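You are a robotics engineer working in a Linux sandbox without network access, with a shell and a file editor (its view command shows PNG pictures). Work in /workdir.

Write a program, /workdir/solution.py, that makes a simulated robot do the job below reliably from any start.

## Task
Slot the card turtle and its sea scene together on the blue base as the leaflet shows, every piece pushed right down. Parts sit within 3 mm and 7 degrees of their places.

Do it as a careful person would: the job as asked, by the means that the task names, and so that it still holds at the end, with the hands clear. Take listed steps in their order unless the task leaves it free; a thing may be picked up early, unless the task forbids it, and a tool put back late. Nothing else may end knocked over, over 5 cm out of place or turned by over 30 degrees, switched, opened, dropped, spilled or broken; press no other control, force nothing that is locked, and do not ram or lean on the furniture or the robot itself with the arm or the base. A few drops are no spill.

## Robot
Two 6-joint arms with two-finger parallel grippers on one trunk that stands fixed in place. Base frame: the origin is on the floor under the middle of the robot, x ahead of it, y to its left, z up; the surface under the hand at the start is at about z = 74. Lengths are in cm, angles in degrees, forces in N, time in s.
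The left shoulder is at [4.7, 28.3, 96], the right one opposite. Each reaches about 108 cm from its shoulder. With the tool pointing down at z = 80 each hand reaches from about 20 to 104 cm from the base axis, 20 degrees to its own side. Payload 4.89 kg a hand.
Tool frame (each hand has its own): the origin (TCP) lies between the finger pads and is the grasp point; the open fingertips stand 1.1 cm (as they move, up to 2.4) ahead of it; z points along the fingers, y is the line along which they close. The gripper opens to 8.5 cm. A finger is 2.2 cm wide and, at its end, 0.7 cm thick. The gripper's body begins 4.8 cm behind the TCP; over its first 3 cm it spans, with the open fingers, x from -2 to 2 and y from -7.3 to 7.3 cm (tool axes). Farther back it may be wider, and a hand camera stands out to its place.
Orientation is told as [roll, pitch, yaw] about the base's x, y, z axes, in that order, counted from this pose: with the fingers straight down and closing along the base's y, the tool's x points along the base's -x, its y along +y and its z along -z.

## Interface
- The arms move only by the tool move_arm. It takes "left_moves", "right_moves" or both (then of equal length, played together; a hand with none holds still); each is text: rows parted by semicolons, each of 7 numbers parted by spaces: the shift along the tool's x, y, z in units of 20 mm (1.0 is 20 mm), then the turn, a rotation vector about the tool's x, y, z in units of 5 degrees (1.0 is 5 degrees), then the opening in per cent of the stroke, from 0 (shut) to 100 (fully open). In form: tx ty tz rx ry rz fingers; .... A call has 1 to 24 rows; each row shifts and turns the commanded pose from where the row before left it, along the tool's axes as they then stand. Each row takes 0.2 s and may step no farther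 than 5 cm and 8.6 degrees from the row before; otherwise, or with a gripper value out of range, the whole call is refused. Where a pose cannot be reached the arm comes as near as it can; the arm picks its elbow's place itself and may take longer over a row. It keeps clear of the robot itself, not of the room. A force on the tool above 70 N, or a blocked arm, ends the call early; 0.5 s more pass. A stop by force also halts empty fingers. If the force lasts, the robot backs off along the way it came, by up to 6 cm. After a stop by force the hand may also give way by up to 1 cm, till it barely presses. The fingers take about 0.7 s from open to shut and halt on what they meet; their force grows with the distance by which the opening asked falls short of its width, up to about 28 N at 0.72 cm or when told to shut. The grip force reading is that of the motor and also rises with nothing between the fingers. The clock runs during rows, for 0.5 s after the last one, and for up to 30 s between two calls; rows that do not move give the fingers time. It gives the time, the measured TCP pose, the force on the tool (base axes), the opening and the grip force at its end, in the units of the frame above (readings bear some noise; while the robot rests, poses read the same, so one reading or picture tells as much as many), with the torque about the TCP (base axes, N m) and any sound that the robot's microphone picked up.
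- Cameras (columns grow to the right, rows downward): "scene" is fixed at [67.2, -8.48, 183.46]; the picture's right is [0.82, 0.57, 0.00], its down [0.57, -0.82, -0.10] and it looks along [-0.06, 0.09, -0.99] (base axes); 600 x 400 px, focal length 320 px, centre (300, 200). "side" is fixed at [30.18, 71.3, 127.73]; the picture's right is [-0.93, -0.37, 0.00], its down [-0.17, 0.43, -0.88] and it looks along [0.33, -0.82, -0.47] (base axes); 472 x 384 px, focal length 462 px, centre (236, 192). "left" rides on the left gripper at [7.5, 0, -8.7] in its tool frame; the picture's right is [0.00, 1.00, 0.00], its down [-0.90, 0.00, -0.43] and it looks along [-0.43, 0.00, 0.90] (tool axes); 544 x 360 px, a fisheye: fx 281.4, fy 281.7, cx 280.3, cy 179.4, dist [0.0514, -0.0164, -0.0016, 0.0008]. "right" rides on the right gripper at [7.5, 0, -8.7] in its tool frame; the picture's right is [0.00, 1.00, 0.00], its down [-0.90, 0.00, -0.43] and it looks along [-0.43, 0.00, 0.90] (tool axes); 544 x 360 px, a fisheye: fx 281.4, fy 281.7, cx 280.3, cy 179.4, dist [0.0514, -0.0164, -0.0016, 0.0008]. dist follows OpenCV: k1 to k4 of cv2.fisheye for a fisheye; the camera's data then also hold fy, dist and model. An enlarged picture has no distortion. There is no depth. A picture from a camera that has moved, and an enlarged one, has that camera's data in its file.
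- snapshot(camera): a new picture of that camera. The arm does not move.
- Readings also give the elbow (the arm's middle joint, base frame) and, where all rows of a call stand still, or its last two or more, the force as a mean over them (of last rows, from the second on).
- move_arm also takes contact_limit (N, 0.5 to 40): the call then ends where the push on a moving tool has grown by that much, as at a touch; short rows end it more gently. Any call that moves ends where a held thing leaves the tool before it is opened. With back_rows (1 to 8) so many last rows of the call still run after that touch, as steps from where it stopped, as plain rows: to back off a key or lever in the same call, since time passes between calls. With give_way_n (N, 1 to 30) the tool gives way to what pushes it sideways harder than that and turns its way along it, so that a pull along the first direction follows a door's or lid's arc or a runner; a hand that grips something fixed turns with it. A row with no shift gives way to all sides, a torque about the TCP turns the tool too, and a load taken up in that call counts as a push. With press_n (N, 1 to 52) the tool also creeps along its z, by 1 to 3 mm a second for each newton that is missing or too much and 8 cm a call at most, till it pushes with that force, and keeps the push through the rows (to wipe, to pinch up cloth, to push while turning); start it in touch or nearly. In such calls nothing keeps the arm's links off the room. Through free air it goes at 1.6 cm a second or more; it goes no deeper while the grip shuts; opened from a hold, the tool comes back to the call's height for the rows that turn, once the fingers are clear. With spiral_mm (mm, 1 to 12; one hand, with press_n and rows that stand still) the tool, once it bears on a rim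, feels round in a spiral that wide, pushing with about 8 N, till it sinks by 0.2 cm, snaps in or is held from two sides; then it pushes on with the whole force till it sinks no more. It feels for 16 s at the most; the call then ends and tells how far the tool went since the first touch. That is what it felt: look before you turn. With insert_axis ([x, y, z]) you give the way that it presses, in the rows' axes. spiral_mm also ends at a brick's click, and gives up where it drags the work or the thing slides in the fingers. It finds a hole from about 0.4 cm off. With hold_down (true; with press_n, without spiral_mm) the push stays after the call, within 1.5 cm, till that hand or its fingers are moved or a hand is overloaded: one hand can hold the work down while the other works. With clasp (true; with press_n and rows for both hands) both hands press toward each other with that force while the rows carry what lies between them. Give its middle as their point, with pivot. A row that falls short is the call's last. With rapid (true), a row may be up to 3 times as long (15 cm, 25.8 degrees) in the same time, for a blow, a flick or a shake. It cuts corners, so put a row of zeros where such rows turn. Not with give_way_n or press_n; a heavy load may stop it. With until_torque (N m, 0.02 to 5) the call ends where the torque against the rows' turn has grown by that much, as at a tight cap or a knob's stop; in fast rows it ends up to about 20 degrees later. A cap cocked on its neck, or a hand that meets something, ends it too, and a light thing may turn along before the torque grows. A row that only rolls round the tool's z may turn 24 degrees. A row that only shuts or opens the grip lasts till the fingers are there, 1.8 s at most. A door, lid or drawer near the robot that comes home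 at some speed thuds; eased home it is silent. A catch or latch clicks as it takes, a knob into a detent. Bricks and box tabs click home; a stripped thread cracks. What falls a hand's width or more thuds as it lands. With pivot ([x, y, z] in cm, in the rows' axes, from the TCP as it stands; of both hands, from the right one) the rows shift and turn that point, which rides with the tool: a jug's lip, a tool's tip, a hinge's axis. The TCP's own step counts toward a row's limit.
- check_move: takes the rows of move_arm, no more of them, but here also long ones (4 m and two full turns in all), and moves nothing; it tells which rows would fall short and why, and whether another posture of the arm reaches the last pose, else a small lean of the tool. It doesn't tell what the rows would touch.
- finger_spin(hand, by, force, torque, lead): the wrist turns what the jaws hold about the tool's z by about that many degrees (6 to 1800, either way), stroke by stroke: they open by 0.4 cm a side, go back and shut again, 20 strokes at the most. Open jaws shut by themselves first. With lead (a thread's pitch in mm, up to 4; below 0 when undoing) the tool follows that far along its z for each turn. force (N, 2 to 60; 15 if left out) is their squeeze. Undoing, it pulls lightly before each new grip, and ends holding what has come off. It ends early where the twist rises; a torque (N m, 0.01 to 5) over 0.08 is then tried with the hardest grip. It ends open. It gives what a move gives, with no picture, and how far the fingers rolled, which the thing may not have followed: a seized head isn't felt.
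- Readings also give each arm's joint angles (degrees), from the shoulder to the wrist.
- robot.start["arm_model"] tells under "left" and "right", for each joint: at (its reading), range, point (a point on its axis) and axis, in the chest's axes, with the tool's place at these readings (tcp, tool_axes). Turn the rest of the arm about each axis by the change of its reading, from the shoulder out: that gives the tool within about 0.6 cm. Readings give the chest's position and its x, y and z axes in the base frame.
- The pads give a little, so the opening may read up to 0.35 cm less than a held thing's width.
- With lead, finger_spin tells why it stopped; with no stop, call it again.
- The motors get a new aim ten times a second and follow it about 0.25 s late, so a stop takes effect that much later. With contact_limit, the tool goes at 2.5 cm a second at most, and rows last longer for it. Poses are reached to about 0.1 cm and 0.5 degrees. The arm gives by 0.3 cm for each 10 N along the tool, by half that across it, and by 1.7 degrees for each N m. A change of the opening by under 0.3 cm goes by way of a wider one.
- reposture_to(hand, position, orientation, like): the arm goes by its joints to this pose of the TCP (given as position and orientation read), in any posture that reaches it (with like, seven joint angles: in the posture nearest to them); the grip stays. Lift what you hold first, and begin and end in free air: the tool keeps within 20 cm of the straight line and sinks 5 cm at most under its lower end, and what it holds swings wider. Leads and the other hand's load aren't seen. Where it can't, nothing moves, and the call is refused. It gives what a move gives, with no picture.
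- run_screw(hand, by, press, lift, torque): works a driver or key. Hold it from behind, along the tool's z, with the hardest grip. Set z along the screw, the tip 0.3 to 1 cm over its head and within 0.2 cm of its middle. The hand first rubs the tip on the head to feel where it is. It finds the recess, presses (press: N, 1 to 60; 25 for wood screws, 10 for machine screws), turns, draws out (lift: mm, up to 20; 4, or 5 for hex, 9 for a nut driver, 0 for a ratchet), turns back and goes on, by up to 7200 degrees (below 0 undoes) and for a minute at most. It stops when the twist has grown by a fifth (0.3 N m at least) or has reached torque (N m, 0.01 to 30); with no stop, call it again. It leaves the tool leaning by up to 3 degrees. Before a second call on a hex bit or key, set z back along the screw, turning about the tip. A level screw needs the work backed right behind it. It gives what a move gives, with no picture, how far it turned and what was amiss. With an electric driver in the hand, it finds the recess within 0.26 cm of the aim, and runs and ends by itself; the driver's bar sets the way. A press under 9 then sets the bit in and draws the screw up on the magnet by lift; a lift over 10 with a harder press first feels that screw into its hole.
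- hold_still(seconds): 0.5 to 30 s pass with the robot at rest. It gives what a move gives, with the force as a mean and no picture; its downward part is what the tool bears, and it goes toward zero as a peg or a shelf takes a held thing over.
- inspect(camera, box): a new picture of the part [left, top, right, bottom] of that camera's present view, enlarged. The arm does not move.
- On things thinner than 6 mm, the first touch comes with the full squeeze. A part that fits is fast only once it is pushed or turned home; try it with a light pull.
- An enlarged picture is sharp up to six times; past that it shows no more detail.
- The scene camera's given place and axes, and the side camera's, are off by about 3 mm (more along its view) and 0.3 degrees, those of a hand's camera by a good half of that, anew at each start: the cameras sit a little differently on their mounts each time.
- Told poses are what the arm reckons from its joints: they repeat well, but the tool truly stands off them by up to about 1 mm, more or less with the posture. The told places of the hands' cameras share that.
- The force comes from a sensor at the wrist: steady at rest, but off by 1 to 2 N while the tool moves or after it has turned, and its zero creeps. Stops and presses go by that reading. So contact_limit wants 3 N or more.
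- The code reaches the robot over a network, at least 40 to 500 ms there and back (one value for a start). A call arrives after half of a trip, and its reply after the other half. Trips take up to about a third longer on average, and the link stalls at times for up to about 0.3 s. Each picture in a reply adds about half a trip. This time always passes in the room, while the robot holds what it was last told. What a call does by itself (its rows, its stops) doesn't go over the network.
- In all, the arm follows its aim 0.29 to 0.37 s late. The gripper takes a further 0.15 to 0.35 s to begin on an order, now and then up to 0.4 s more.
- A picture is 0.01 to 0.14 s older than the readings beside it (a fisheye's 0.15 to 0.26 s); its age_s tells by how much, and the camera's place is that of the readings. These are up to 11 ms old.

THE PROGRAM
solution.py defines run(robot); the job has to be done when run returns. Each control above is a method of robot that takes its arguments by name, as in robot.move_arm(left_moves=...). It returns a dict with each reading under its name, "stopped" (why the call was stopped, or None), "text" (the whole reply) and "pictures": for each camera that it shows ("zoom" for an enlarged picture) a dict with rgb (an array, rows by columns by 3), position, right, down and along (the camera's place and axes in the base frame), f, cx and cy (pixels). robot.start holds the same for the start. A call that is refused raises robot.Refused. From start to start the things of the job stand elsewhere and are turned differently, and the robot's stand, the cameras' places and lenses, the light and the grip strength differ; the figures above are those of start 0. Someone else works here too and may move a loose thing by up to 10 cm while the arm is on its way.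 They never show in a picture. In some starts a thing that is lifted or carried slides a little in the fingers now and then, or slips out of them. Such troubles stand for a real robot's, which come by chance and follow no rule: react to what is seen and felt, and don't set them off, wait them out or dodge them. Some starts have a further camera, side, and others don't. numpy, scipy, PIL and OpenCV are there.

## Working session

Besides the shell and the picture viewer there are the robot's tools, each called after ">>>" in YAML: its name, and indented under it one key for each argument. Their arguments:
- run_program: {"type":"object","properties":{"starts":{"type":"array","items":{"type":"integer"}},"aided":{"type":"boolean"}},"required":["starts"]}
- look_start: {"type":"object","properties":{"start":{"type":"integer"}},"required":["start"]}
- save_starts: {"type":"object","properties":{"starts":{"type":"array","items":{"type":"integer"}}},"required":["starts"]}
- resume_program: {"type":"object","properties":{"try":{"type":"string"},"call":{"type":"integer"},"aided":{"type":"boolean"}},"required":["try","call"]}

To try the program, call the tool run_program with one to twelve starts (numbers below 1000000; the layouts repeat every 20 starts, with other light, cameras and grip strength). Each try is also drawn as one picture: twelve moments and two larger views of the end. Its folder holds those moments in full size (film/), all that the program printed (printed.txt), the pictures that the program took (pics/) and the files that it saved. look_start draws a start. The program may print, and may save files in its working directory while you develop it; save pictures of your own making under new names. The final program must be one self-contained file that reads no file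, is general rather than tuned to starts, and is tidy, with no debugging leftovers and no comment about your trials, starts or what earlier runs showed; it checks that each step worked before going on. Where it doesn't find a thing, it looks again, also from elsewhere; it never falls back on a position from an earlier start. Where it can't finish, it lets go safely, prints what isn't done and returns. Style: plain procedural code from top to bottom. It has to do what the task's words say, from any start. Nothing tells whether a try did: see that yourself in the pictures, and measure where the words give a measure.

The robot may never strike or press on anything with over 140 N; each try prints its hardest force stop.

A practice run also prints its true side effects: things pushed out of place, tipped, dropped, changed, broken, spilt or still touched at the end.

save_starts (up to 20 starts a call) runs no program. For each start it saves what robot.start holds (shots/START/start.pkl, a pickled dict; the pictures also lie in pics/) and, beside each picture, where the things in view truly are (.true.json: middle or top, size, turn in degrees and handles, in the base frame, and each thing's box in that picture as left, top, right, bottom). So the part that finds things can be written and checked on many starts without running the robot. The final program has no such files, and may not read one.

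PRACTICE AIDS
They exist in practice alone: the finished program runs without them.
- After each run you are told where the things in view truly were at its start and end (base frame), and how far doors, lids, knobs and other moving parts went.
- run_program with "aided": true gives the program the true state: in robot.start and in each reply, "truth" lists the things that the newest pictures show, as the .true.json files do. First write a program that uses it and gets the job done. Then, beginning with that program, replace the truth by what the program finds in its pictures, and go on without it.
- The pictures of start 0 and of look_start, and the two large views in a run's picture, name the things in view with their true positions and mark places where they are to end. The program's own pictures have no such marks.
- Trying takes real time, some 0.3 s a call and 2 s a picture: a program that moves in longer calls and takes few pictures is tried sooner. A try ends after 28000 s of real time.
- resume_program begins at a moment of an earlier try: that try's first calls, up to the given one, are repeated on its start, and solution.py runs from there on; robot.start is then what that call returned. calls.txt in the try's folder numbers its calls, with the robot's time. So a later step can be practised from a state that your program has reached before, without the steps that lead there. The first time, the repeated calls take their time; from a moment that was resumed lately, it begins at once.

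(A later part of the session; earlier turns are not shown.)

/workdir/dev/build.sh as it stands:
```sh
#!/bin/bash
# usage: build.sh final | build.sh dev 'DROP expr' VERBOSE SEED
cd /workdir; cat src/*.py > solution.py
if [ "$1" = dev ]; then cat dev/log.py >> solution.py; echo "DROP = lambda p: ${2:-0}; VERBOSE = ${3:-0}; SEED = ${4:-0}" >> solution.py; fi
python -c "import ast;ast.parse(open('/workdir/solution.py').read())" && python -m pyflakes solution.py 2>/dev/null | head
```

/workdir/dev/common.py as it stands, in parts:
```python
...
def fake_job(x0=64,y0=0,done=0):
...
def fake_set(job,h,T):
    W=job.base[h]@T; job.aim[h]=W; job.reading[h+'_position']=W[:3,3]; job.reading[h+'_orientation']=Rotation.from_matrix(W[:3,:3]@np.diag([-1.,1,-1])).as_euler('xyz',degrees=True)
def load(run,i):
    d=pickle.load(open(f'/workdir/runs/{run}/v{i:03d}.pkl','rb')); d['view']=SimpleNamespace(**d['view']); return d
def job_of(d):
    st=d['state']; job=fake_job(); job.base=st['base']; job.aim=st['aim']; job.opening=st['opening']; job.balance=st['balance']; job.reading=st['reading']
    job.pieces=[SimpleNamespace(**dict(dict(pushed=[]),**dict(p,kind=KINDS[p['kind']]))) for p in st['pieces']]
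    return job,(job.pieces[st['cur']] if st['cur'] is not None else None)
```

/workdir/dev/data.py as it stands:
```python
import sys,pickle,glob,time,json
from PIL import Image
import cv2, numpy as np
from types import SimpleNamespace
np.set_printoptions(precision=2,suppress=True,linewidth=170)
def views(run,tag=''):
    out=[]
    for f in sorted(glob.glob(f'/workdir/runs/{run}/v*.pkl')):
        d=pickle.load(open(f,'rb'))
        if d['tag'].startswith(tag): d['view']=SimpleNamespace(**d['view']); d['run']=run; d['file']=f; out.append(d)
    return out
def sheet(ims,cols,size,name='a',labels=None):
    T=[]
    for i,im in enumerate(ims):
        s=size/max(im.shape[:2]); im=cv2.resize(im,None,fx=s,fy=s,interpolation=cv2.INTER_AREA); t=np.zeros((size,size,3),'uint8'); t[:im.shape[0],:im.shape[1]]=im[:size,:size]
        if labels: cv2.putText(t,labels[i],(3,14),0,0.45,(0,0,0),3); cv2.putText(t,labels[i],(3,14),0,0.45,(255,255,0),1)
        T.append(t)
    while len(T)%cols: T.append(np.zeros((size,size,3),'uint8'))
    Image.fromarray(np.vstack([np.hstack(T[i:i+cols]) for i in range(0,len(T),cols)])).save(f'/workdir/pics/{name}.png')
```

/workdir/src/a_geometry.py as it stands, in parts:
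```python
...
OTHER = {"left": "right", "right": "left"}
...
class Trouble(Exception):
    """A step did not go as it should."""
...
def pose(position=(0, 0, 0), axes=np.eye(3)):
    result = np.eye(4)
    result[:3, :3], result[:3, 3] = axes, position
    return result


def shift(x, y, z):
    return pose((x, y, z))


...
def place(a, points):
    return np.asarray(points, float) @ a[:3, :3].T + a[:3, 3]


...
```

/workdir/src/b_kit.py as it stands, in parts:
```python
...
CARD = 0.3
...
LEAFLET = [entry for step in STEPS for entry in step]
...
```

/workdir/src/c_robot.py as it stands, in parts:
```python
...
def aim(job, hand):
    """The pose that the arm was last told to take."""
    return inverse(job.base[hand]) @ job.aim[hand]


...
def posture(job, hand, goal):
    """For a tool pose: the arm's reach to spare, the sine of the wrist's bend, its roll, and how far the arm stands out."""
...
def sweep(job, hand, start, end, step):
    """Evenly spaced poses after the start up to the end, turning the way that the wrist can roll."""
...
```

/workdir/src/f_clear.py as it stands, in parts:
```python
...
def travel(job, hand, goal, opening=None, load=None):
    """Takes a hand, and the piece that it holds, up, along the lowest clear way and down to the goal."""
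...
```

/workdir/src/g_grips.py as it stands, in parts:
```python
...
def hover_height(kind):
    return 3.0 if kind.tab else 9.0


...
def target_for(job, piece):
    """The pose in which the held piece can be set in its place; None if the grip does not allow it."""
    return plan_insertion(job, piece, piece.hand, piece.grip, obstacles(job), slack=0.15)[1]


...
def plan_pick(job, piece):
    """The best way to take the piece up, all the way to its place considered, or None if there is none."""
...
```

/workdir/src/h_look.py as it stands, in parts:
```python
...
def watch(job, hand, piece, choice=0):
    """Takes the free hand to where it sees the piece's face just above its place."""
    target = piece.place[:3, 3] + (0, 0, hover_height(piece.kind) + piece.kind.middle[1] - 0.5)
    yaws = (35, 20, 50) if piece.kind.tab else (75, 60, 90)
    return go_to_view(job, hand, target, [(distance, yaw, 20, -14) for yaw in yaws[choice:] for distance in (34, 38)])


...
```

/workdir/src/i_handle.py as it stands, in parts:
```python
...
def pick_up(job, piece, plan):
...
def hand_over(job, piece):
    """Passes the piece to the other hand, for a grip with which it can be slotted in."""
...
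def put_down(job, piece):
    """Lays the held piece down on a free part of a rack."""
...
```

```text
........................................................................................................................................................................................................................................................................................................................................................................................................................................................................................................................................................................................................................................................................................................................................................................................................................................................................................................................................................................................................................................................................................................................................................................................................................................................................................................................................................................................................................................................................................................................................................................................................................................................................................................................................................................................................................................................................................................................................................................................................................................................................................................................................................................................................................................................................................................................................................................................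...........................................................................................................................................................................................................

start 72: the program ran to its end; ended at 1744 s after 851 calls; force stops 0; side effects: none; picture: runs/037_start72/film.png
truly, at the start (base frame, cm): long shell rib middle [80.6, 24.9, 79.2], turned -90.0 degrees; short shell rib middle [69.0, 24.7, 78.9], turned -90.0 degrees; short shell rib middle [69.0, -40.7, 78.9], turned -90.0 degrees; large shell arch middle [74.8, 24.7, 78.7], turned -90.0 degrees; medium shell arch middle [63.2, 25.3, 78.5], turned -90.0 degrees; medium shell arch middle [63.2, -40.3, 78.5], turned -90.0 degrees; small shell arch middle [57.4, 24.3, 78.0], turned -90.0 degrees; small shell arch middle [57.4, -39.9, 78.0], turned -90.0 degrees; turtle head middle [74.8, 13.7, 78.9], turned -90.0 degrees; turtle tail middle [57.4, -31.3, 77.4], turned -90.0 degrees; large flipper middle [63.2, 14.0, 77.6], turned -90.0 degrees; large flipper middle [74.8, -33.5, 77.6], turned -90.0 degrees; small flipper middle [57.4, 15.3, 77.2], turned -90.0 degrees; small flipper middle [63.2, -30.0, 77.2], turned -90.0 degrees; seaweed frond middle [80.6, 11.7, 80.7], turned -90.0 degrees; seaweed frond middle [80.6, -30.3, 80.7], turned -90.0 degrees
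truly, at the end (base frame, cm): long shell rib middle [69.0, -7.9, 79.2], turned -90.0 degrees; short shell rib middle [72.0, -7.9, 78.9], turned -91.0 degrees; short shell rib middle [66.0, -8.0, 78.9], turned -91.0 degrees; large shell arch middle [69.0, -7.9, 79.7], turned 0.0 degrees; medium shell arch middle [69.0, -5.3, 79.5], turned 0.0 degrees; medium shell arch middle [69.0, -10.6, 79.5], turned 0.0 degrees; small shell arch middle [69.1, -2.6, 79.0], turned 0.0 degrees; small shell arch middle [69.0, -13.3, 79.0], turned -180.0 degrees; turtle head middle [69.1, 2.7, 78.9], turned -90.0 degrees; turtle tail middle [69.0, -17.7, 77.4], turned -90.0 degrees; large flipper middle [61.8, -3.5, 77.6], turned -90.0 degrees; large flipper middle [76.3, -3.5, 77.6], turned -90.0 degrees; small flipper middle [61.8, -13.1, 77.2], turned -90.0 degrees; small flipper middle [76.4, -13.1, 77.2], turned -90.0 degrees; seaweed frond middle [79.2, 2.8, 80.7], turned -90.0 degrees; seaweed frond middle [79.1, -18.7, 80.7], turned 90.0 degrees
...............................................................................................................................................................................................................................................................................................................................................................................................................................................................................................................................................................................................................................................................................................................................................................................................................................................................................................................................................................................................................................................................................................................................................................................................................................................................................................................................................................................................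....................................................................................................................................................................................................................................................................................................................................................................................................................................................................................................................................................................................................................................................................................................................................................................................................................................................................................................................................................................................................................................................................................................................................................................................................

start 73: the program ran to its end; ended at 1507 s after 746 calls; force stops 0; side effects: none; picture: runs/037_start73/film.png
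truly, at the start (base frame, cm): long shell rib middle [80.6, 39.9, 79.2], turned -90.0 degrees; short shell rib middle [69.0, 39.7, 78.9], turned -90.0 degrees; short shell rib middle [69.0, -25.7, 78.9], turned -90.0 degrees; large shell arch middle [74.8, 39.7, 78.7], turned -90.0 degrees; medium shell arch middle [63.2, 40.3, 78.5], turned -90.0 degrees; medium shell arch middle [63.2, -25.3, 78.5], turned -90.0 degrees; small shell arch middle [57.4, 39.3, 78.0], turned -90.0 degrees; small shell arch middle [57.4, -24.9, 78.0], turned -90.0 degrees; turtle head middle [74.8, 28.7, 78.9], turned -90.0 degrees; turtle tail middle [57.4, -16.3, 77.4], turned -90.0 degrees; large flipper middle [63.2, 29.0, 77.6], turned -90.0 degrees; large flipper middle [74.8, -18.5, 77.6], turned -90.0 degrees; small flipper middle [57.4, 30.3, 77.2], turned -90.0 degrees; small flipper middle [63.2, -15.0, 77.2], turned -90.0 degrees; seaweed frond middle [80.6, 26.7, 80.7], turned -90.0 degrees; seaweed frond middle [80.6, -15.3, 80.7], turned -90.0 degrees
truly, at the end (base frame, cm): long shell rib middle [69.0, 7.0, 79.2], turned -89.0 degrees; short shell rib middle [72.0, 7.0, 78.9], turned -89.0 degrees; short shell rib middle [66.0, 7.0, 78.9], turned -89.0 degrees; large shell arch middle [69.0, 7.0, 79.7], turned 0.0 degrees; medium shell arch middle [69.0, 9.7, 79.5], turned -180.0 degrees; medium shell arch middle [69.0, 4.3, 79.5], turned 0.0 degrees; small shell arch middle [68.9, 12.4, 79.0], turned 0.0 degrees; small shell arch middle [69.1, 1.7, 79.0], turned 0.0 degrees; turtle head middle [68.9, 17.6, 78.9], turned -90.0 degrees; turtle tail middle [69.0, -2.8, 77.4], turned -90.0 degrees; large flipper middle [61.6, 11.4, 77.6], turned -90.0 degrees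; large flipper middle [76.2, 11.5, 77.6], turned -90.0 degrees; small flipper middle [61.7, 1.9, 77.2], turned -90.0 degrees; small flipper middle [76.3, 1.9, 77.2], turned -90.0 degrees; seaweed frond middle [79.0, 17.9, 80.7], turned -90.0 degrees; seaweed frond middle [79.1, -3.7, 80.7], turned -90.0 degrees
......................................................................................................................................................................................................................................................................................................................................................................................................................................................................................................................................................................................................................................................................................................................................................................................................................................................................................................................................................................................................................................................................................................................................................................................................................................................................................................................................................................................................................................................................................................................................................................................................................................................................................................................................................................................................................................................................................................................................................................................................................................................................................................................................................................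.............................................................................................................................................................................................................................................................................................................................................................................................................................

start 74: the program ran to its end; ended at 2161 s after 958 calls; force stops 0; side effects: none; picture: runs/037_start74/film.png
truly, at the start (base frame, cm): long shell rib middle [80.6, 29.9, 79.2], turned -90.0 degrees; short shell rib middle [69.0, 29.7, 78.9], turned -90.0 degrees; short shell rib middle [69.0, -35.7, 78.9], turned -90.0 degrees; large shell arch middle [74.8, 29.7, 78.7], turned -90.0 degrees; medium shell arch middle [63.2, 30.3, 78.5], turned -90.0 degrees; medium shell arch middle [63.2, -35.3, 78.5], turned -90.0 degrees; small shell arch middle [57.4, 29.3, 78.0], turned -90.0 degrees; small shell arch middle [57.4, -34.9, 78.0], turned -90.0 degrees; turtle head middle [74.8, 18.7, 78.9], turned -90.0 degrees; turtle tail middle [57.4, -26.3, 77.4], turned -90.0 degrees; large flipper middle [63.2, 19.0, 77.6], turned -90.0 degrees; large flipper middle [74.8, -28.5, 77.6], turned -90.0 degrees; small flipper middle [57.4, 20.3, 77.2], turned -90.0 degrees; small flipper middle [63.2, -25.0, 77.2], turned -90.0 degrees; seaweed frond middle [80.6, 16.7, 80.7], turned -90.0 degrees; seaweed frond middle [80.6, -25.3, 80.7], turned -90.0 degrees
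truly, at the end (base frame, cm): long shell rib middle [69.0, -2.9, 79.2], turned -90.0 degrees; short shell rib middle [72.0, -2.9, 78.9], turned -90.0 degrees; short shell rib middle [66.0, -2.9, 78.9], turned -90.0 degrees; large shell arch middle [69.0, -3.0, 79.7], turned 0.0 degrees; medium shell arch middle [69.0, -0.2, 79.5], turned 0.0 degrees; medium shell arch middle [69.0, -5.7, 79.5], turned 0.0 degrees; small shell arch middle [68.9, 2.4, 79.0], turned -180.0 degrees; small shell arch middle [69.0, -8.3, 79.0], turned 0.0 degrees; turtle head middle [69.0, 7.7, 78.9], turned -90.0 degrees; turtle tail middle [68.9, -12.7, 77.4], turned -90.0 degrees; large flipper middle [61.6, 1.5, 77.6], turned -90.0 degrees; large flipper middle [76.2, 1.4, 77.6], turned -90.0 degrees; small flipper middle [61.6, -8.1, 77.2], turned -90.0 degrees; small flipper middle [76.3, -8.1, 77.2], turned -90.0 degrees; seaweed frond middle [79.1, 7.8, 80.7], turned -90.0 degrees; seaweed frond middle [79.0, -13.8, 80.7], turned -90.0 degrees
.....................................................................................................................................................................................................................................................................................................................................................................................................................................................................................................................................................................................................................................................................................................................................................................................................................................................................................................................................................................................................................................................................................................................................................................................................................................................................................................................................................................................................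..............................................................................................................................................................................................................................................................................................................................................................................................................................................................................................................................................................................................................................................................................................................................................................................................................................................................................................................................................................................................................................................................................................................................................................................................
```

```bash
cd /workdir; for d in runs/037_*; do echo $d drops $(grep -c DROP $d/printed.txt) $(grep "^real\|TIME CAP\|^All\|^Not in\|^Stopped" $d/printed.txt); done; cat dev/odd.sh; grep -n "== sign" -A80 runs/037_start68/printed.txt | cut -c1-260
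```

```text
runs/037_start63 drops 0 All pieces are in place. real 2228.850770711899
runs/037_start64 drops 2 All pieces are in place. real 3630.634351015091
runs/037_start65 drops 6 All pieces are in place. real 3171.992847919464
runs/037_start66 drops 1 All pieces are in place. real 2314.5256180763245
runs/037_start67 drops 2 All pieces are in place. real 2552.8667805194855
runs/037_start68 drops 5 Stopped: the left hand has no clear way Not in place: sign, seaweed, seaweed, coral, starfish, fish real 2980.495766401291
runs/037_start69 drops 1 All pieces are in place. real 2551.330241918564
runs/037_start70 drops 2 All pieces are in place. real 3509.3555064201355
runs/037_start71 drops 5 All pieces are in place. real 3488.0504937171936
runs/037_start72 drops 3 All pieces are in place. real 3463.1476900577545
runs/037_start73 drops 5 All pieces are in place. real 2910.696079015732
runs/037_start74 drops 3 All pieces are in place. real 3872.2257499694824
#!/bin/bash
# prints the unusual lines of a run's log
grep -v "^\.\.\.\.\." /workdir/runs/$1/printed.txt | awk '/==/{h=$0; next} /fit looks_seated/{next} /fit (find_in_slot|observe).*q (1|2)\./{next} /NOT SEATED\? small flipper/{next} /pressed left -?0.[01].* False/{next} /survey missing \[\]|^ *[0-9]+ (left|right) \[/{next} {if(h){print h; h=""} print}' | sed -e 's/(array(//; s/  */ /g; s/ at \[[^]]*\]//; s/-0\. /0 /g; s/; the commanded pose.*\[/ [/' | cut -c1-${2:-190}
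60:1281 == sign [ 0.  10.1] v98 real 2716
61-1308   DROP [13.93 10.08 15.1 ]
62-sign: dropped on purpose
63-1328   base [0.   0.02]
64-1349   search [23.46 10.85  1.  ] v102 q 0.78 s 0.26 mid [19.6   9.95  2.76] at [15.24  9.77  0.08] u[ 0.52 -0.06 -0.85] n[-0.   -1.    0.07] []
65-1380   search [19.6   9.95  2.76] v106 q 1.47 s 0.36 mid [19.69 10.02  2.67] at [15.42 10.02 -0.15] u[ 0.55 -0.   -0.83] n[-0. -1.  0.] []
66-1380   plan right cost 3.49 width 0.3 depth 2.40 lean 18 tip [ 1.02  2.32 -0.  ] ax [ 0.97 -0.26 -0.  ] open 2.0
67-1400   took [-0.    0.01 -0.05  0.01 -0.17 -0.16] 0.28 [0.4, 1.0, 2.7]
68-1403   meet [32.11 -8.45  5.01] lean 38 taker tip [ 0.    7.81 -0.  ] [ 0. -1. -0.]
69-1446   handed over
70-1453   off ['build', 'insert', 'travel'] left [27.26 -4.48 29.21] [ 1.26 -0.14  1.59 -0.53 -0.21 -0.2 ]
71-sign: the left hand did not get there
72-1457   off ['build', 'insert', 'travel'] left [27.15 -4.56 30.21] [ 1.29 -0.17  1.68 -0.36  0.   -0.08]
73-sign: the left hand did not get there
74-1460   put_down
75-sign: the left hand has no clear way
76-1466   put_down
77-sign: the left hand has no clear way
78-1466   put_down
79-sign: the left hand has no clear way
80-1466   put_down
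81-sign: the left hand has no clear way
82-1466   put_down
83-sign: the left hand has no clear way
84-1466   put_down
85-sign: the left hand has no clear way
86-1466   put_down
87-sign: the left hand has no clear way
88-1466   put_down
89-sign: the left hand has no clear way
90-1466   put_down
91-sign: the left hand has no clear way
92-1466   put_down
93-sign: the left hand has no clear way
94-1466   put_down
95-Stopped: the left hand has no clear way
96-1466   put_down
97-Clearing away: the left hand has no clear way
98-Not in place: sign, seaweed, seaweed, coral, starfish, fish
99-real 2980.495766401291
100-................................................................................................................................................................................................................................................................
```

```bash
cd /workdir; grep -n "== sign" -A80 runs/037_start69/printed.txt | cut -c1-260; grep -n "survey" runs/037_start69/printed.txt
```

```text
21: 775 == sign [ 0.  10.1] v61 real 1828
22- 780   fit find_in_slot sign [-0.01  0.    0.04 -2.64 -0.16  0.  ] q 2.46 s 1.60 v61
23- 817 == seaweed [-10.8  10.1] v64 real 1918
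24- 857 == seaweed [10.8 10.1] v67 real 2001
25- 896 == coral [  0.4 -10.1] v70 real 2080
26- 923   DROP [33.84 -8.72  8.  ]
27-coral: dropped on purpose
28- 944   base [-0.02 -0.03]
29- 969   search [33.56 -1.5   1.  ] v74 q 1.55 s 0.47 mid [33.31 -8.84  2.52] at [33.3  -8.85  0.96] u[ 1.   -0.   -0.01] n[-0. -1.  0.] []
30-1002   search [33.31 -8.84  2.52] v78 q 1.98 s 0.49 mid [33.34 -8.84  2.48] at [33.34 -8.85  0.92] u[1. 0. 0.] n[ 0. -1.  0.] []
31-1002   plan right cost 0.33 width 0.3 depth 3.40 lean 0 tip [ 0.5   0.71 -0.  ] ax [ 0. -1. -0.] open 2.0
32-1018   took [ 0.01  0.02  0.03  0.06  0.2  -0.1 ] 0.28 [-0.1, 0.1, 0.4]
33-1055 == starfish [-10.8 -10.1] v81 real 2326
34-1095 == fish [ 10.6 -10.1] v84 real 2397
35-1151   fit looks_seated seaweed [-0.02 -0.02  0.   -3.4   0.   -0.08] q 1.73 s 1.25 v88
36-1151   NOT SEATED? seaweed
37-1166   fit looks_seated tail [ 0.02 -0.14  0.   -3.13  0.   -1.  ] q 1.82 s 0.86 v90
38-1166   fit looks_seated small flipper [-0.02 -0.15  0.   -2.96  0.   -1.89] q 1.76 s 0.59 v90
39-1166   fit looks_seated coral [-0.05 -0.25  0.   -1.43  0.    0.24] q 1.56 s 0.39 v90
40-1166   NOT SEATED? coral
41-1166   fit looks_seated fish [ 0.03 -0.2   0.   -0.47  0.    0.13] q 1.53 s 0.46 v90
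42-1177   fit looks_seated seaweed [-0.07  0.04  0.   -3.01  0.   -0.24] q 1.71 s 0.79 v91
43-All pieces are in place.
44-real 2551.330241918564
45-.................................................................................................................................................................................................................................................................
3:  89 survey missing [] 18
```

```bash
cd /workdir; tail -22 runs/037_start68/calls.txt | cut -c1-420; ls runs/037_start68 | tail -8; ls runs/037_start68/film; cat dev/common.py; cat dev/resume.py
```

```text
648 1407.8 s move_arm
649 1415.6 s move_arm
650 1418.1 s move_arm
651 1420.6 s move_arm
652 1423.1 s move_arm
653 1425.4 s move_arm
654 1426.6 s move_arm
655 1429.7 s move_arm
656 1435.2 s move_arm
657 1436.7 s move_arm
658 1440.6 s move_arm
659 1442.5 s move_arm
660 1444.2 s move_arm
661 1446.0 s move_arm
662 1452.8 s move_arm
663 1454.0 s move_arm
664 1455.8 s move_arm
665 1457.1 s move_arm
666 1458.4 s move_arm
667 1460.1 s move_arm
668 1464.8 s move_arm
669 1466.3 s move_arm
v099.pkl
v100.pkl
v101.pkl
v102.pkl
v103.pkl
v104.pkl
v105.pkl
v106.pkl
00_0s.png
01_45s.png
02_79s.png
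03_157s.png
04_228s.png
05_322s.png
06_504s.png
07_699s.png
08_908s.png
09_1063s.png
10_1248s.png
11_1466s.png
import sys; sys.path.insert(0,'/workdir/dev')
from data import *
import glob as _g
for _f in sorted(_g.glob('/workdir/src/*.py')): exec(compile(open(_f).read(),_f,'exec'))
P = [('long', 'left', 11.6, 32.9, 0, 0, 4.6, 0), ('short', 'left', 0, 32.7, -3, 0, 3.9, 0), ('short', 'right', 0, -32.7, 3, 0, 3.9, 0),
     ('large', 'left', 5.8, 32.7, 0, 0, 4.2, 1.5), ('medium', 'left', -5.8, 33.3, 0, 2.7, 3.9, 1.5), ('medium', 'right', -5.8, -32.3, 0, -2.7, 3.9, -1.5),
     ('small', 'left', -11.6, 32.3, 0, 5.4, 2.7, 1.5), ('small', 'right', -11.6, -31.9, 0, -5.4, 2.7, -1.5),
     ('head', 'left', 5.8, 21.25, 0, 10.1, 4.2, 0.4), ('tail', 'right', -11.6, -23.15, 0, -9.6, 0.9, 0),
     ('lflip', 'left', -5.8, 22.25, -7.3, 4.6, 1.7, 0), ('sflip', 'right', -5.8, -21.85, -7.3, -5.0, 1.1, 0),
     ('lflip', 'right', 5.8, -25.35, 7.3, 4.6, 1.7, 0), ('sflip', 'left', -11.6, 23.4, 7.3, -5.0, 1.1, 0),
     ('sign', 'right', 11.6, -32.9, 10.1, 0, 9.0, 0), ('weed', 'left', 11.6, 19.7, 10.1, 10.8, 6.8, 0), ('weed', 'right', 11.6, -22.3, 10.1, -10.8, 6.8, 0),
     ('star', 'left', 0, 20.85, -10.1, 10.8, 1.9, 0), ('coral', 'right', 5.8, -33.3, -10.1, -0.4, 2.0, 0), ('fish', 'right', 0, -20.9, -10.1, -10.6, 1.9, 0)]
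LONG={'long':'long rib','short':'short rib','large':'large arch','medium':'medium arch','small':'small arch','head':'head','tail':'tail','lflip':'large flipper','sflip':'small flipper','sign':'sign','weed':'seaweed','star':'starfish','coral':'coral','fish':'fish'}
def rack_pose(k):
    nm,h,rx,ry=P[k][:4]; return shift(-ry,rx,-1.0 if abs(P[k][7])>1 else 0)@turn('x',90)
def face(view,T,ur,vr,res,side=0.15):
    g=plane_grid(np.arange(*ur,res),np.arange(vr[1],vr[0],-res))+(0,0,side); return sample(view.rgb,project(view,place(T,g)))
def gridded(im,ur,vr,res):
    im=im.copy()
    for u in range(int(np.ceil(ur[0])),int(ur[1])+1):
        for v in range(int(np.ceil(vr[0])),int(vr[1])+1): cv2.circle(im,(int(round((u-ur[0])/res)),int(round((vr[1]-v)/res))),1,(255,0,255) if u and v else (255,255,255),-1)
    return im
def balanced(run):
    A=views(run)
    for h in HANDS:
        c=np.mean([np.median(sample(d['view'].rgb,project(d['view'],plane_grid(np.arange(-10,10,1.),np.arange(-9,9,1.)))).reshape(-1,3),0) for d in A if d['tag']=='cal' and d['hand']==h],0)
        for d in A:
            if d['hand']==h: d['balance']=np.array(BASE_BLUE)/c
    return A
def overlay(view,kind,T,im=None,col=(255,0,255)):
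    im=view.rgb.copy() if im is None else im; side=np.sign(place(inverse(T),view.pose[:3,3])[2])*0.15
    for p in project(view,place(T,kind.lines+(0,0,side))): cv2.circle(im,(int(p[0]*16),int(p[1]*16)),12,col,-1,cv2.LINE_AA,4)
    cv2.polylines(im,[np.int32(project(view,place(T,kind.outline+(0,0,side)))*16)],True,(0,0,255),1,cv2.LINE_AA,4); return im
def target_pose(k):
    nm,h,rx,ry,px,py,tip,off=P[k]; return shift(-py,px,0)@turn('z',90*(abs(off)>1))@UPRIGHT
PAL=dict(dark=(0,0,0),teal=(0,150,150),green=(0,110,0),lime=(150,230,60),yellow=(240,220,0),orange=(255,130,0),brown=(120,50,20),red=(255,0,0),pink=(255,130,200),purple=(130,0,220),white=(230,230,230),wood=(200,180,140),blue=(110,170,230),pale=(128,128,128),tan=(170,130,90))
def labelled(view): return np.uint8([PAL[c] for c in COLOURS])[view.colour]
def fake_job(x0=64,y0=0,done=0):
    st=pickle.load(open('/workdir/shots/0/start.pkl','rb'))
    job=SimpleNamespace(robot=SimpleNamespace(start=st),reading=dict(st),base=dict.fromkeys(HANDS,shift(x0,y0,76.3)@turn('z',-90)),opening=dict.fromkeys(HANDS,1.0),aim={},arm={h:measure_arm(st,h) for h in HANDS},
        mount={h:inverse(told_pose(st,h))@camera_pose(st['pictures'][h]) for h in HANDS},pieces=[],room=np.eye(4))
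    order=[2,0,1,3,4,5,6,7,8,9,12,13,10,11,14,15,16,18,17,19]
    for i,(k,(name,x,y)) in enumerate(zip(order,LEAFLET)):
        kind=KINDS[name]; T=shift(x,y,0)@turn('z',0 if kind.tab else 90)@UPRIGHT
        if name=='small flipper': k=11 if y>0 else 13
        job.pieces.append(SimpleNamespace(kind=kind,place=T,pose=T if i<done else rack_pose(k),standing=True,failed=[],pushed=[],hand=None,grip=None))
    for h in HANDS: fake_set(job,h,shift(37*SIDE[h],-14,25)@pointing_down(0))
    return job
def fake_set(job,h,T):
    W=job.base[h]@T; job.aim[h]=W; job.reading[h+'_position']=W[:3,3]; job.reading[h+'_orientation']=Rotation.from_matrix(W[:3,:3]@np.diag([-1.,1,-1])).as_euler('xyz',degrees=True)
def load(run,i):
    d=pickle.load(open(f'/workdir/runs/{run}/v{i:03d}.pkl','rb')); d['view']=SimpleNamespace(**d['view']); return d
def job_of(d):
    st=d['state']; job=fake_job(); job.base=st['base']; job.aim=st['aim']; job.opening=st['opening']; job.balance=st['balance']; job.reading=st['reading']
    job.pieces=[SimpleNamespace(**dict(dict(pushed=[]),**dict(p,kind=KINDS[p['kind']]))) for p in st['pieces']]
    return job,(job.pieces[st['cur']] if st['cur'] is not None else None)
# usage: resume.py 'code' DROP RUN:vN[:parentRUN:skipped] ...  -> writes solution.py, prints the calls to resume from
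exec(open('/workdir/dev/common.py').read())
import base64,zlib,subprocess,os
blobs={}
for spec in sys.argv[3:]:
    run_,n,*parent=spec.split(':'); n=int(n); start=run_.split('start')[1]
    d=load(run_,n); st=pickle.load(open(f'/workdir/shots/{start}/start.pkl','rb'))
    for p in st['pictures'].values(): p['rgb']=np.zeros_like(p['rgb'])
    err={}
    for i in range(12,19):
        e=load(parent[0] if parent else run_,i); err[e['hand']]=inverse(e['view'].told)@e['state']['base'][e['hand']]@e['view'].pose
    call=min((l.split() for l in open(f'/workdir/runs/{run_}/calls.txt') if 'inspect' in l),key=lambda c:abs(float(c[1])-d['state']['reading']['t']))
    print(run_,call,d['tag'],d['state']['reading']['t']); blobs[float(call[1])]=(st,d['state'],err)
blob=base64.b64encode(zlib.compress(pickle.dumps(blobs))).decode()
subprocess.run(['/workdir/dev/build.sh','dev',sys.argv[2]])
open('/workdir/solution.py','a').write(f'''
import base64, zlib
_blobs = pickle.loads(zlib.decompress(base64.b64decode("{blob}")))
_run3 = run
def run(robot):
    global new_job, assemble
    _st, _state, _err = _blobs[min(_blobs, key=lambda t: abs(t - robot.start['t']))]; _new_job = new_job
    class R:
        start = _st
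        def __getattr__(s, n): return getattr(robot, n)
    def new_job(_):
        job = _new_job(SimpleNamespace(start=_st)); job.reading = robot.start; job.mount_error = _err
        for k in ('base', 'aim', 'opening', 'balance'): setattr(job, k, _state[k])
        job.pieces = [SimpleNamespace(**dict(vars(q), **dict(p, kind=KINDS[p['kind']]))) for p, q in zip(_state['pieces'], job.pieces)]
        return job
    def assemble(job):
        piece = job.pieces[_state['cur']]; piece.failed = []
        {sys.argv[1]}
    _run3(R())
''')
```

View /workdir/runs/037_start68/film.png

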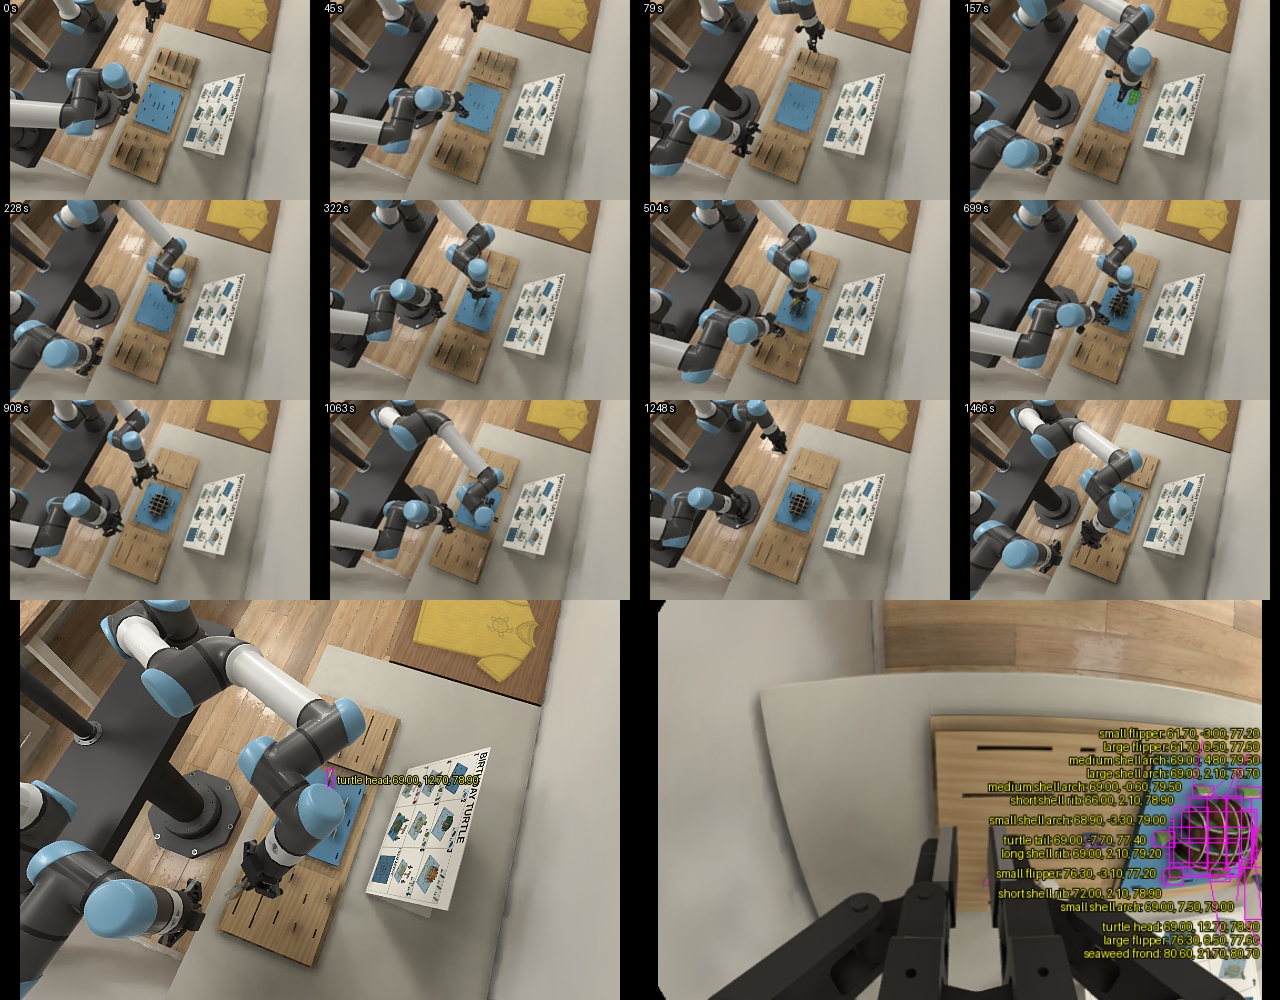

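```bash
cd /workdir; cat > dev/t_68.py <<'E'
exec(open('/workdir/dev/common.py').read())
np.set_printoptions(precision=2,suppress=True,linewidth=200)
d=load('037_start68',106); job,p=job_of(d)
u=np.array([0.55,0,-0.835]);u/=np.linalg.norm(u);n=np.array([0,-1.,0]); p.pose=pose((15.42,10.02,-0.15),np.c_[u,np.cross(n,u),n]); p.standing=False; p.failed=[]
def drive(job,hand,goals,opening=None,**k):
    if opening is not None: job.opening[hand]=opening
    job.reading[hand+'_opening']=max(CARD,job.opening[hand]); job.reading['stopped']=None
    for g in goals:
        a=posture(job,hand,g); print('  ',hand,g[:3,3],g[:3,2],g[:3,0],'spare %.1f bend %.2f roll %.0f'%(a.spare,a.bend,a.roll)); fake_set(job,hand,g)
plan=plan_pick(job,p); print(plan.hand,plan.cost)
pick_up(job,p,plan); hand_over(job,p); print('handed')
t=target_for(job,p); travel(job,p.hand,shift(0,0,3)@t@p.grip.pose,load=p)
E
python dev/t_68.py; cat dev/t_reach.py | head -40
```

```text
right 3.4855472384631243
   right [15.93 10.02 11.25] [ 0.32  0.   -0.95] [0.95 0.   0.32] spare 9.9 bend 0.95 roll -73
   right [15.93 10.02  6.25] [ 0.32  0.   -0.95] [0.95 0.   0.32] spare 10.8 bend 0.95 roll -73
   right [17.19 10.02  2.46] [ 0.32  0.   -0.95] [0.95 0.   0.32] spare 11.8 bend 0.95 roll -73
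   right [17.19 10.02  6.46] [ 0.32  0.   -0.95] [ 0.95 -0.    0.32] spare 11.3 bend 0.95 roll -73
   right [17.19 10.02 12.46] [ 0.32  0.   -0.95] [ 0.95 -0.    0.32] spare 10.2 bend 0.95 roll -73
   right [17.19 -7.25 12.46] [ 0.32  0.   -0.95] [ 0.95 -0.    0.32] spare 25.0 bend 0.95 roll -69
   right [31.48 -7.25 12.46] [-0.47  0.39 -0.79] [-0.61  0.51  0.61] spare 45.9 bend 0.83 roll 120
   right [31.48 -7.92 12.46] [-0.47  0.39 -0.79] [-0.61  0.51  0.61] spare 46.6 bend 0.83 roll 120
   right [31.48 -7.92  8.06] [-0.47  0.39 -0.79] [-0.61  0.51  0.61] spare 47.4 bend 0.83 roll 120
   left [23.9  -1.56 18.98] [ 0.47 -0.39 -0.79] [-0.61  0.51 -0.61] spare 1.7 bend 0.80 roll 105
   left [23.9  -1.56 18.98] [ 0.47 -0.39 -0.79] [-0.61  0.51 -0.61] spare 1.7 bend 0.80 roll 105
   left [27.35 -4.45 13.11] [ 0.47 -0.39 -0.79] [-0.61  0.51 -0.61] spare 3.2 bend 0.80 roll 102
   right [ 35.21 -11.05  14.4 ] [-0.47  0.39 -0.79] [-0.61  0.51  0.61] spare 49.0 bend 0.82 roll 113
handed
   left [27.35 -4.45 29.11] [ 0.47 -0.39 -0.79] [-0.61  0.51 -0.61] spare -1.1 bend 0.80 roll 102
   left [ 0.   10.1  29.11] [-0. -0. -1.] [-1.  0. -0.] spare 2.0 bend 1.00 roll 71
   left [ 0.   10.1  13.21] [-0. -0. -1.] [-1.  0. -0.] spare 7.3 bend 1.00 roll 71
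exec(open('/workdir/dev/common.py').read())
for x0,y0 in [(54,7),(54,-3),(59,2),(74,2),(69,-8),(69,7)]:
    job=fake_job(x0,y0); out=[]
    for p in job.pieces:
        target = p.place[:3, 3] + (0, 0, hover_height(p.kind) + p.kind.middle[1] - 0.5)
        yaws = (35, 20, 50) if p.kind.tab else (75, 60, 90)
        s=''
        for h in HANDS:
            s+=''.join('+' if in_reach(job,h,viewpoint(job,h,target,d,SIDE[h]*y,20,-14)) else '.' for y in yaws for d in (34,38))+' '
        h=hand_for(p.place[:2,3]); ch=[(30, 45, 22, 8), (30, 0, 0, 8)] if p.kind.tab else [(30, 90, 25, 5), (30, 70, 25, 5)]
        s+=''.join('+' if in_reach(job,h,viewpoint(job,h,place(p.place,p.kind.middle),d,SIDE[h]*y,l,a)) else '.' for d,y,l,a in ch)
        h=hand_for(middle_of(p)); s+=' '+''.join('+' if in_reach(job,h,viewpoint(job,h,middle_of(p),28,SIDE[h]*y,22,12)) else '.' for y in (0,20,40))
        if '.' in s: out.append((p.kind.name,s))
    print(x0,y0,out)
    for h in HANDS:
        print('  ',h,'survey',[''.join('+' if in_reach(job,h,viewpoint(job,h,(29*SIDE[h],y,2),34,SIDE[h]*yaw,lean,10)) else '.' for y in (-10,0,10)) for yaw,lean in ((0, 20), (25, 28), (-25, 12))],
          'cal',''.join('+' if in_reach(job,h,viewpoint(job,h,(0,0,0),d,SIDE[h]*y,l,a)) else '.' for d,y,l,a in CALIBRATION_VIEWS),
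          'insp',''.join('+' if in_reach(job,h,viewpoint(job,h,(6*SIDE[h],0,3),36,SIDE[h]*y,25,8)) else '.' for y in (0,50)),
          'hunt',[''.join('+' if in_reach(job,h,viewpoint(job,h,(x*SIDE[h],yy,1),38,SIDE[h]*y,l,12)) else '.' for y,l in AROUND) for x in (0,29) for yy in (-14,0,14)])
```

```bash
cd /workdir; cat > dev/t_chain.py <<'E'
# fallen poses from the logs x layouts: the planning chain with a fake robot
exec(open('/workdir/dev/common.py').read())
import re,glob,time,collections
np.set_printoptions(precision=2,suppress=True,linewidth=200)
cases=[]
for f in sorted(glob.glob('/workdir/runs/0[23]*/printed.txt')):
    cur=None;last=None
    for l in open(f):
        m=re.search(r'== (.*) \[(.*?)\]',l)
        if m:
            xy=np.fromstring(m[2],sep=' '); cur=[i for i,(n,x,y) in enumerate(LEAFLET) if n==m[1] and abs(x-xy[0])+abs(y-xy[1])<.1]; cur=cur[0] if cur else None
        m=re.search(r'search .* at \[(.*?)\] u\[(.*?)\] n\[(.*?)\]',l)
        if m: last=[np.fromstring(m[i],sep=' ') for i in (1,2,3)]
        m=re.search(r'plan (left|right) cost ([\d.]+)',l)
        if m and last is not None and cur is not None:
            cases.append((f.split('/')[3],cur,last,float(m[2]))); last=None
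part,parts,seed=map(int,sys.argv[1:4]); only=[int(a) for a in sys.argv[4:]]
cases=[c for c in cases if c[3]>2]
print(len(cases),'cases')
log=[]
def drive(job,hand,goals,opening=None,**k):
    if opening is not None: job.opening[hand]=opening
    w=[p.grip.width for p in job.pieces if p.hand==hand]; job.reading[hand+'_opening']=max(job.width,job.opening[hand]); job.reading['stopped']=None
    for g in goals:
        for s in sweep(job,hand,aim(job,hand),g,3):
            a=posture(job,hand,s)
            if a.spare<-0.1 or a.bend<0.25 or abs(a.roll)>178: log.append('%s spare %.1f bend %.2f roll %.0f %s'%(hand,a.spare,a.bend,a.roll,s[:3,3]))
        if only: print('   ',hand,g[:3,3],g[:3,2],'spare %.1f bend %.2f roll %.0f'%(a.spare,a.bend,a.roll))
        fake_set(job,hand,g)
_held=is_held
def is_held(job,hand,w): return True
stats=collections.Counter()
for k,(run_,i,(at,u,n),cost) in enumerate(cases):
    if (k not in only) if only else k%parts!=part: continue
    rng=np.random.default_rng(k+1000*seed); x0,y0=[(74,2),(69,-8),(69,7),(54,7),(54,-3),(74,-3),(69,2),(59,-8),(74,7)][rng.integers(9)]
    job=fake_job(x0,y0,i); job.width=CARD; p=job.pieces[i]; n=n/np.linalg.norm(n); u=u-n*(u@n); u/=np.linalg.norm(u)
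    p.pose=pose(at,np.c_[u,np.cross(n,u),n]); p.standing=False; p.home=None; log.clear(); stage='plan'; t0=time.time()
    try:
        plan=plan_pick(job,p)
        if not plan: stats['none']+=1; continue
        stage='pick'; job.width=plan.grip.width; pick_up(job,p,plan); job.width=CARD
        for j in range(4):
            if target_for(job,p) is not None: break
            stage='hand%d'%j; hand_over(job,p)
        stage='carry'; t=target_for(job,p); travel(job,p.hand,shift(0,0,hover_height(p.kind))@t@p.grip.pose,load=p)
        stage='watch'
        if not any(watch(job,OTHER[p.hand],p,c) for c in range(3)): raise Trouble('no watch')
        res='ok'
    except Trouble as e:
        res='%s: %s'%(stage,e)
        try:
            if p.hand: put_down(job,p); res+=' (put down)'
        except Trouble as e: res+=' STUCK %s'%e
    stats[res+(' reach' if log else '')]+=1
    if res!='ok' or log: print(k,run_,LEAFLET[i],(x0,y0),res,log[:1],log[-1:],flush=True)
print(stats)
E
(OMP_NUM_THREADS=1 timeout 550 python dev/t_chain.py 0 2 0 > /tmp/c0 2>&1 &  OMP_NUM_THREADS=1 timeout 550 python dev/t_chain.py 1 2 0 > /tmp/c1 2>&1; wait); cat /tmp/c0 /tmp/c1 | cut -c1-260
```

```text
65 cases
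Looking from elsewhere: the right hand has no clear way
Traceback (most recent call last):
  File "/workdir/dev/t_chain.py", line 45, in <module>
    stage='carry'; t=target_for(job,p); travel(job,p.hand,shift(0,0,hover_height(p.kind))@t@p.grip.pose,load=p)
                                                          ~~~~~~~~~~~~~~~~~~~~~~~~~~~~~~~^~
ValueError: matmul: Input operand 1 does not have enough dimensions (has 0, gufunc core with signature (n?,k),(k,m?)->(n?,m?) requires 1)
65 cases
23 032_start53 ('seaweed', -10.8, 10.1) (74, 2) ok ['right spare -0.5 bend 0.96 roll -64 [-9.93  9.79 17.98]'] ['right spare -0.5 bend 0.96 roll -64 [-9.93  9.79 17.98]']
37 032_start60 ('sign', 0, 10.1) (69, -8) carry: the left hand has no clear way (put down) [] []
Traceback (most recent call last):
  File "/workdir/dev/t_chain.py", line 45, in <module>
    stage='carry'; t=target_for(job,p); travel(job,p.hand,shift(0,0,hover_height(p.kind))@t@p.grip.pose,load=p)
                                                          ~~~~~~~~~~~~~~~~~~~~~~~~~~~~~~~^~
ValueError: matmul: Input operand 1 does not have enough dimensions (has 0, gufunc core with signature (n?,k),(k,m?)->(n?,m?) requires 1)
```

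```bash
cd /workdir; python - <<'E'
s=open('dev/t_chain.py').read()
s=s.replace("stage='carry'; t=target_for(job,p);","stage='carry'; t=target_for(job,p)\n        if t is None: raise Trouble('endless')\n       ")
s=s.replace("stage='hand%d'%j; hand_over(job,p)","stage='hand%d'%j; hand_over(job,p)\n            if only: print('handed',p.hand,place(p.grip.pose,(0,0,2.4)),p.grip.pose[:3,2],p.grip.pose[:3,0])")
open('dev/t_chain.py','w').write(s)
E
(OMP_NUM_THREADS=1 timeout 550 python dev/t_chain.py 0 2 0 > /tmp/c0 2>&1 &  OMP_NUM_THREADS=1 timeout 550 python dev/t_chain.py 1 2 0 > /tmp/c1 2>&1; wait); cat /tmp/c0 /tmp/c1 | cut -c1-260
```

```text
65 cases
Looking from elsewhere: the right hand has no clear way
42 037_start64 ('small flipper', 5, -7.3) (74, 2) carry: endless (put down) [] []
Counter({'ok': 28, 'none': 4, 'carry: endless (put down)': 1})
65 cases
23 032_start53 ('seaweed', -10.8, 10.1) (74, 2) ok ['right spare -0.5 bend 0.96 roll -64 [-9.93  9.79 17.98]'] ['right spare -0.5 bend 0.96 roll -64 [-9.93  9.79 17.98]']
37 032_start60 ('sign', 0, 10.1) (69, -8) carry: the left hand has no clear way (put down) [] []
43 037_start64 ('small flipper', 5, -7.3) (54, -3) carry: endless (put down) [] []
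59 037_start72 ('sign', 0, 10.1) (59, -8) ok ['left spare -0.4 bend 0.71 roll -0 [30.74 -4.36 24.16]'] ['left spare -0.5 bend 0.75 roll 5 [28.18 -3.16 26.99]']
Counter({'ok': 22, 'none': 6, 'ok reach': 2, 'carry: the left hand has no clear way (put down)': 1, 'carry: endless (put down)': 1})
```

```bash
cd /workdir; python dev/t_chain.py 0 1 0 42 | grep -v "^   " | cut -c1-200; dev/odd.sh 037_start64 230 | grep -A60 "small flipper \[ 5.*-7.3" | head -70
```

```text
65 cases
handed right [ 0.41  0.5  -0.  ] [-1.  0. -0.] [-0. -1.  0.]
handed left [-1.5   1.09 -0.  ] [ 0.  1. -0.] [-1.  0.  0.]
handed right [ 0.41  0.5  -0.  ] [-1.  0. -0.] [-0. -1.  0.]
handed left [-1.5   1.09 -0.  ] [ 0.  1. -0.] [-1.  0.  0.]
42 037_start64 ('small flipper', 5, -7.3) (74, 2) carry: endless (put down) [] []
Counter({'carry: endless (put down)': 1})
 758 == small flipper [ 5. -7.3] v68 real 1824
 780 DROP [-22.85 -11.22 7.06]
small flipper: dropped on purpose
 799 base [0.13 0.03]
 816 search [-23.03 -11.41 1. ] v72 q 1.29 s 1.13 mid [-20.74 -15.21 -1.66] u[0.33 0.88 0.34] n[ 0.02 0.35 -0.94] []
 844 search [-20.74 -15.21 -1.66] v76 q 2.10 s 1.73 mid [-21.05 -15.2 -1.34] u[0.36 0.83 0.44] n[ 0.02 0.46 -0.89] []
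 844 plan left cost 11.52 width 4.0 depth 0.43 lean 27 tip [0.1 0.87 0.49] ax [0. 0. 1.] open 5.4
small flipper: the left hand missed it
 867 base [0.1 0. ]
 884 search [-21.05 -15.2 1. ] v80 q 1.30 s 1.14 mid [-20.23 -15.18 -1.63] u[0.43 0.82 0.37] n[ 0.04 0.39 -0.92] []
 912 search [-20.23 -15.18 -1.63] v84 q 2.07 s 1.70 mid [-20.54 -15.18 -1.36] u[0.47 0.79 0.41] n[0 0.46 -0.89] []
 912 plan left cost 11.88 width 4.1 depth 0.26 lean 28 tip [-0.1 1.03 0.34] ax [0. 0. 1.] open 5.5
 928 took [-0.03 -0.08 -0.08 0.12 -0.09 0.21] 4.13 [-1.6, -0.8, 1.9]
 931 meet [-24.95 -3.99 8. ] lean 45 taker tip [ 0.41 0.5 0 ] [-1. 0. -0.]
 955 handed over
 961 meet [25.26 -5.64 10.13] lean 45 taker tip [-1.5 1.09 0 ] [ 0. 1. -0.]
1006 handed over
1012 meet [-25.77 -5.46 8.36] lean 45 taker tip [ 0.41 0.5 0 ] [-1. 0. -0.]
1051 handed over
1056 meet [25.26 -5.64 10.13] lean 45 taker tip [-1.5 1.09 0 ] [ 0. 1. -0.]
1099 handed over
1105 meet [-25.77 -5.46 8.36] lean 45 taker tip [ 0.41 0.5 0 ] [-1. 0. -0.]
1145 handed over
1150 meet [25.26 -5.64 10.13] lean 45 taker tip [-1.5 1.09 0 ] [ 0. 1. -0.]
1193 handed over
1200 meet [-25.77 -5.46 8.36] lean 45 taker tip [ 0.41 0.5 0 ] [-1. 0. -0.]
1241 handed over
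1246 meet [25.26 -5.64 10.13] lean 45 taker tip [-1.5 1.09 0 ] [ 0. 1. -0.]
1288 handed over
1295 meet [-25.77 -5.46 8.36] lean 45 taker tip [ 0.41 0.5 0 ] [-1. 0. -0.]
1334 handed over
1339 meet [25.26 -5.64 10.13] lean 45 taker tip [-1.5 1.09 0 ] [ 0. 1. -0.]
1381 handed over
1387 meet [-25.77 -5.46 8.36] lean 45 taker tip [ 0.41 0.5 0 ] [-1. 0. -0.]
1426 handed over
1431 meet [25.26 -5.64 10.13] lean 45 taker tip [-1.5 1.09 0 ] [ 0. 1. -0.]
1474 handed over
1474 put_down
1518 FAILED small flipper
1518 == small flipper [ 5. -7.3] v85 real 2956
1522 base [0.12 0.05]
1541 search [-33.15 -4.48 1. ] v88 q 1.51 s 0.58 mid [-31.67 -2.78 1.61] u[0.49 0.6 0.63] n[-0.77 0.64 -0.01] []
1571 search [-31.67 -2.78 1.61] v92 q 2.01 s 0.75 mid [-31.69 -2.8 1.64] u[0.49 0.59 0.64] n[-0.77 0.64 0 ] []
1571 plan left cost 4.61 width 0.3 depth 2.90 lean 21 tip [-1.97 -0.02 0 ] ax [-0.87 0.5 0 ] open 2.0
1606 took [-0.02 -0.01 -0.02 -0.17 0. -0.06] 0.28 [0.0, 0.8, -0.1]
1608 meet [-22.33 -5.48 13.03] lean 60 taker tip [ 1. 1.21 0 ] [ 0. -1. -0.]
1630 handed over
1844 == fish [ 10.6 -10.1] v110 real 3501
1876 pressed left 0.93 False [-0.03 -0.06 -0.93 0.49 -0.21 0.42]
1886 stop ['build', 'insert', 'press_home'] right stopped in row 14 (right hand): it sank and bears again, or is held from two sides; the co [ 11.07 -10.1 3.15] 0.28
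1886 pressed left 0.02 True [-0.05 0 -0.02 -0.41 -0.28 -0.19]
1916 NOT SEATED? tail
All pieces are in place.
real 3630.634351015091
```

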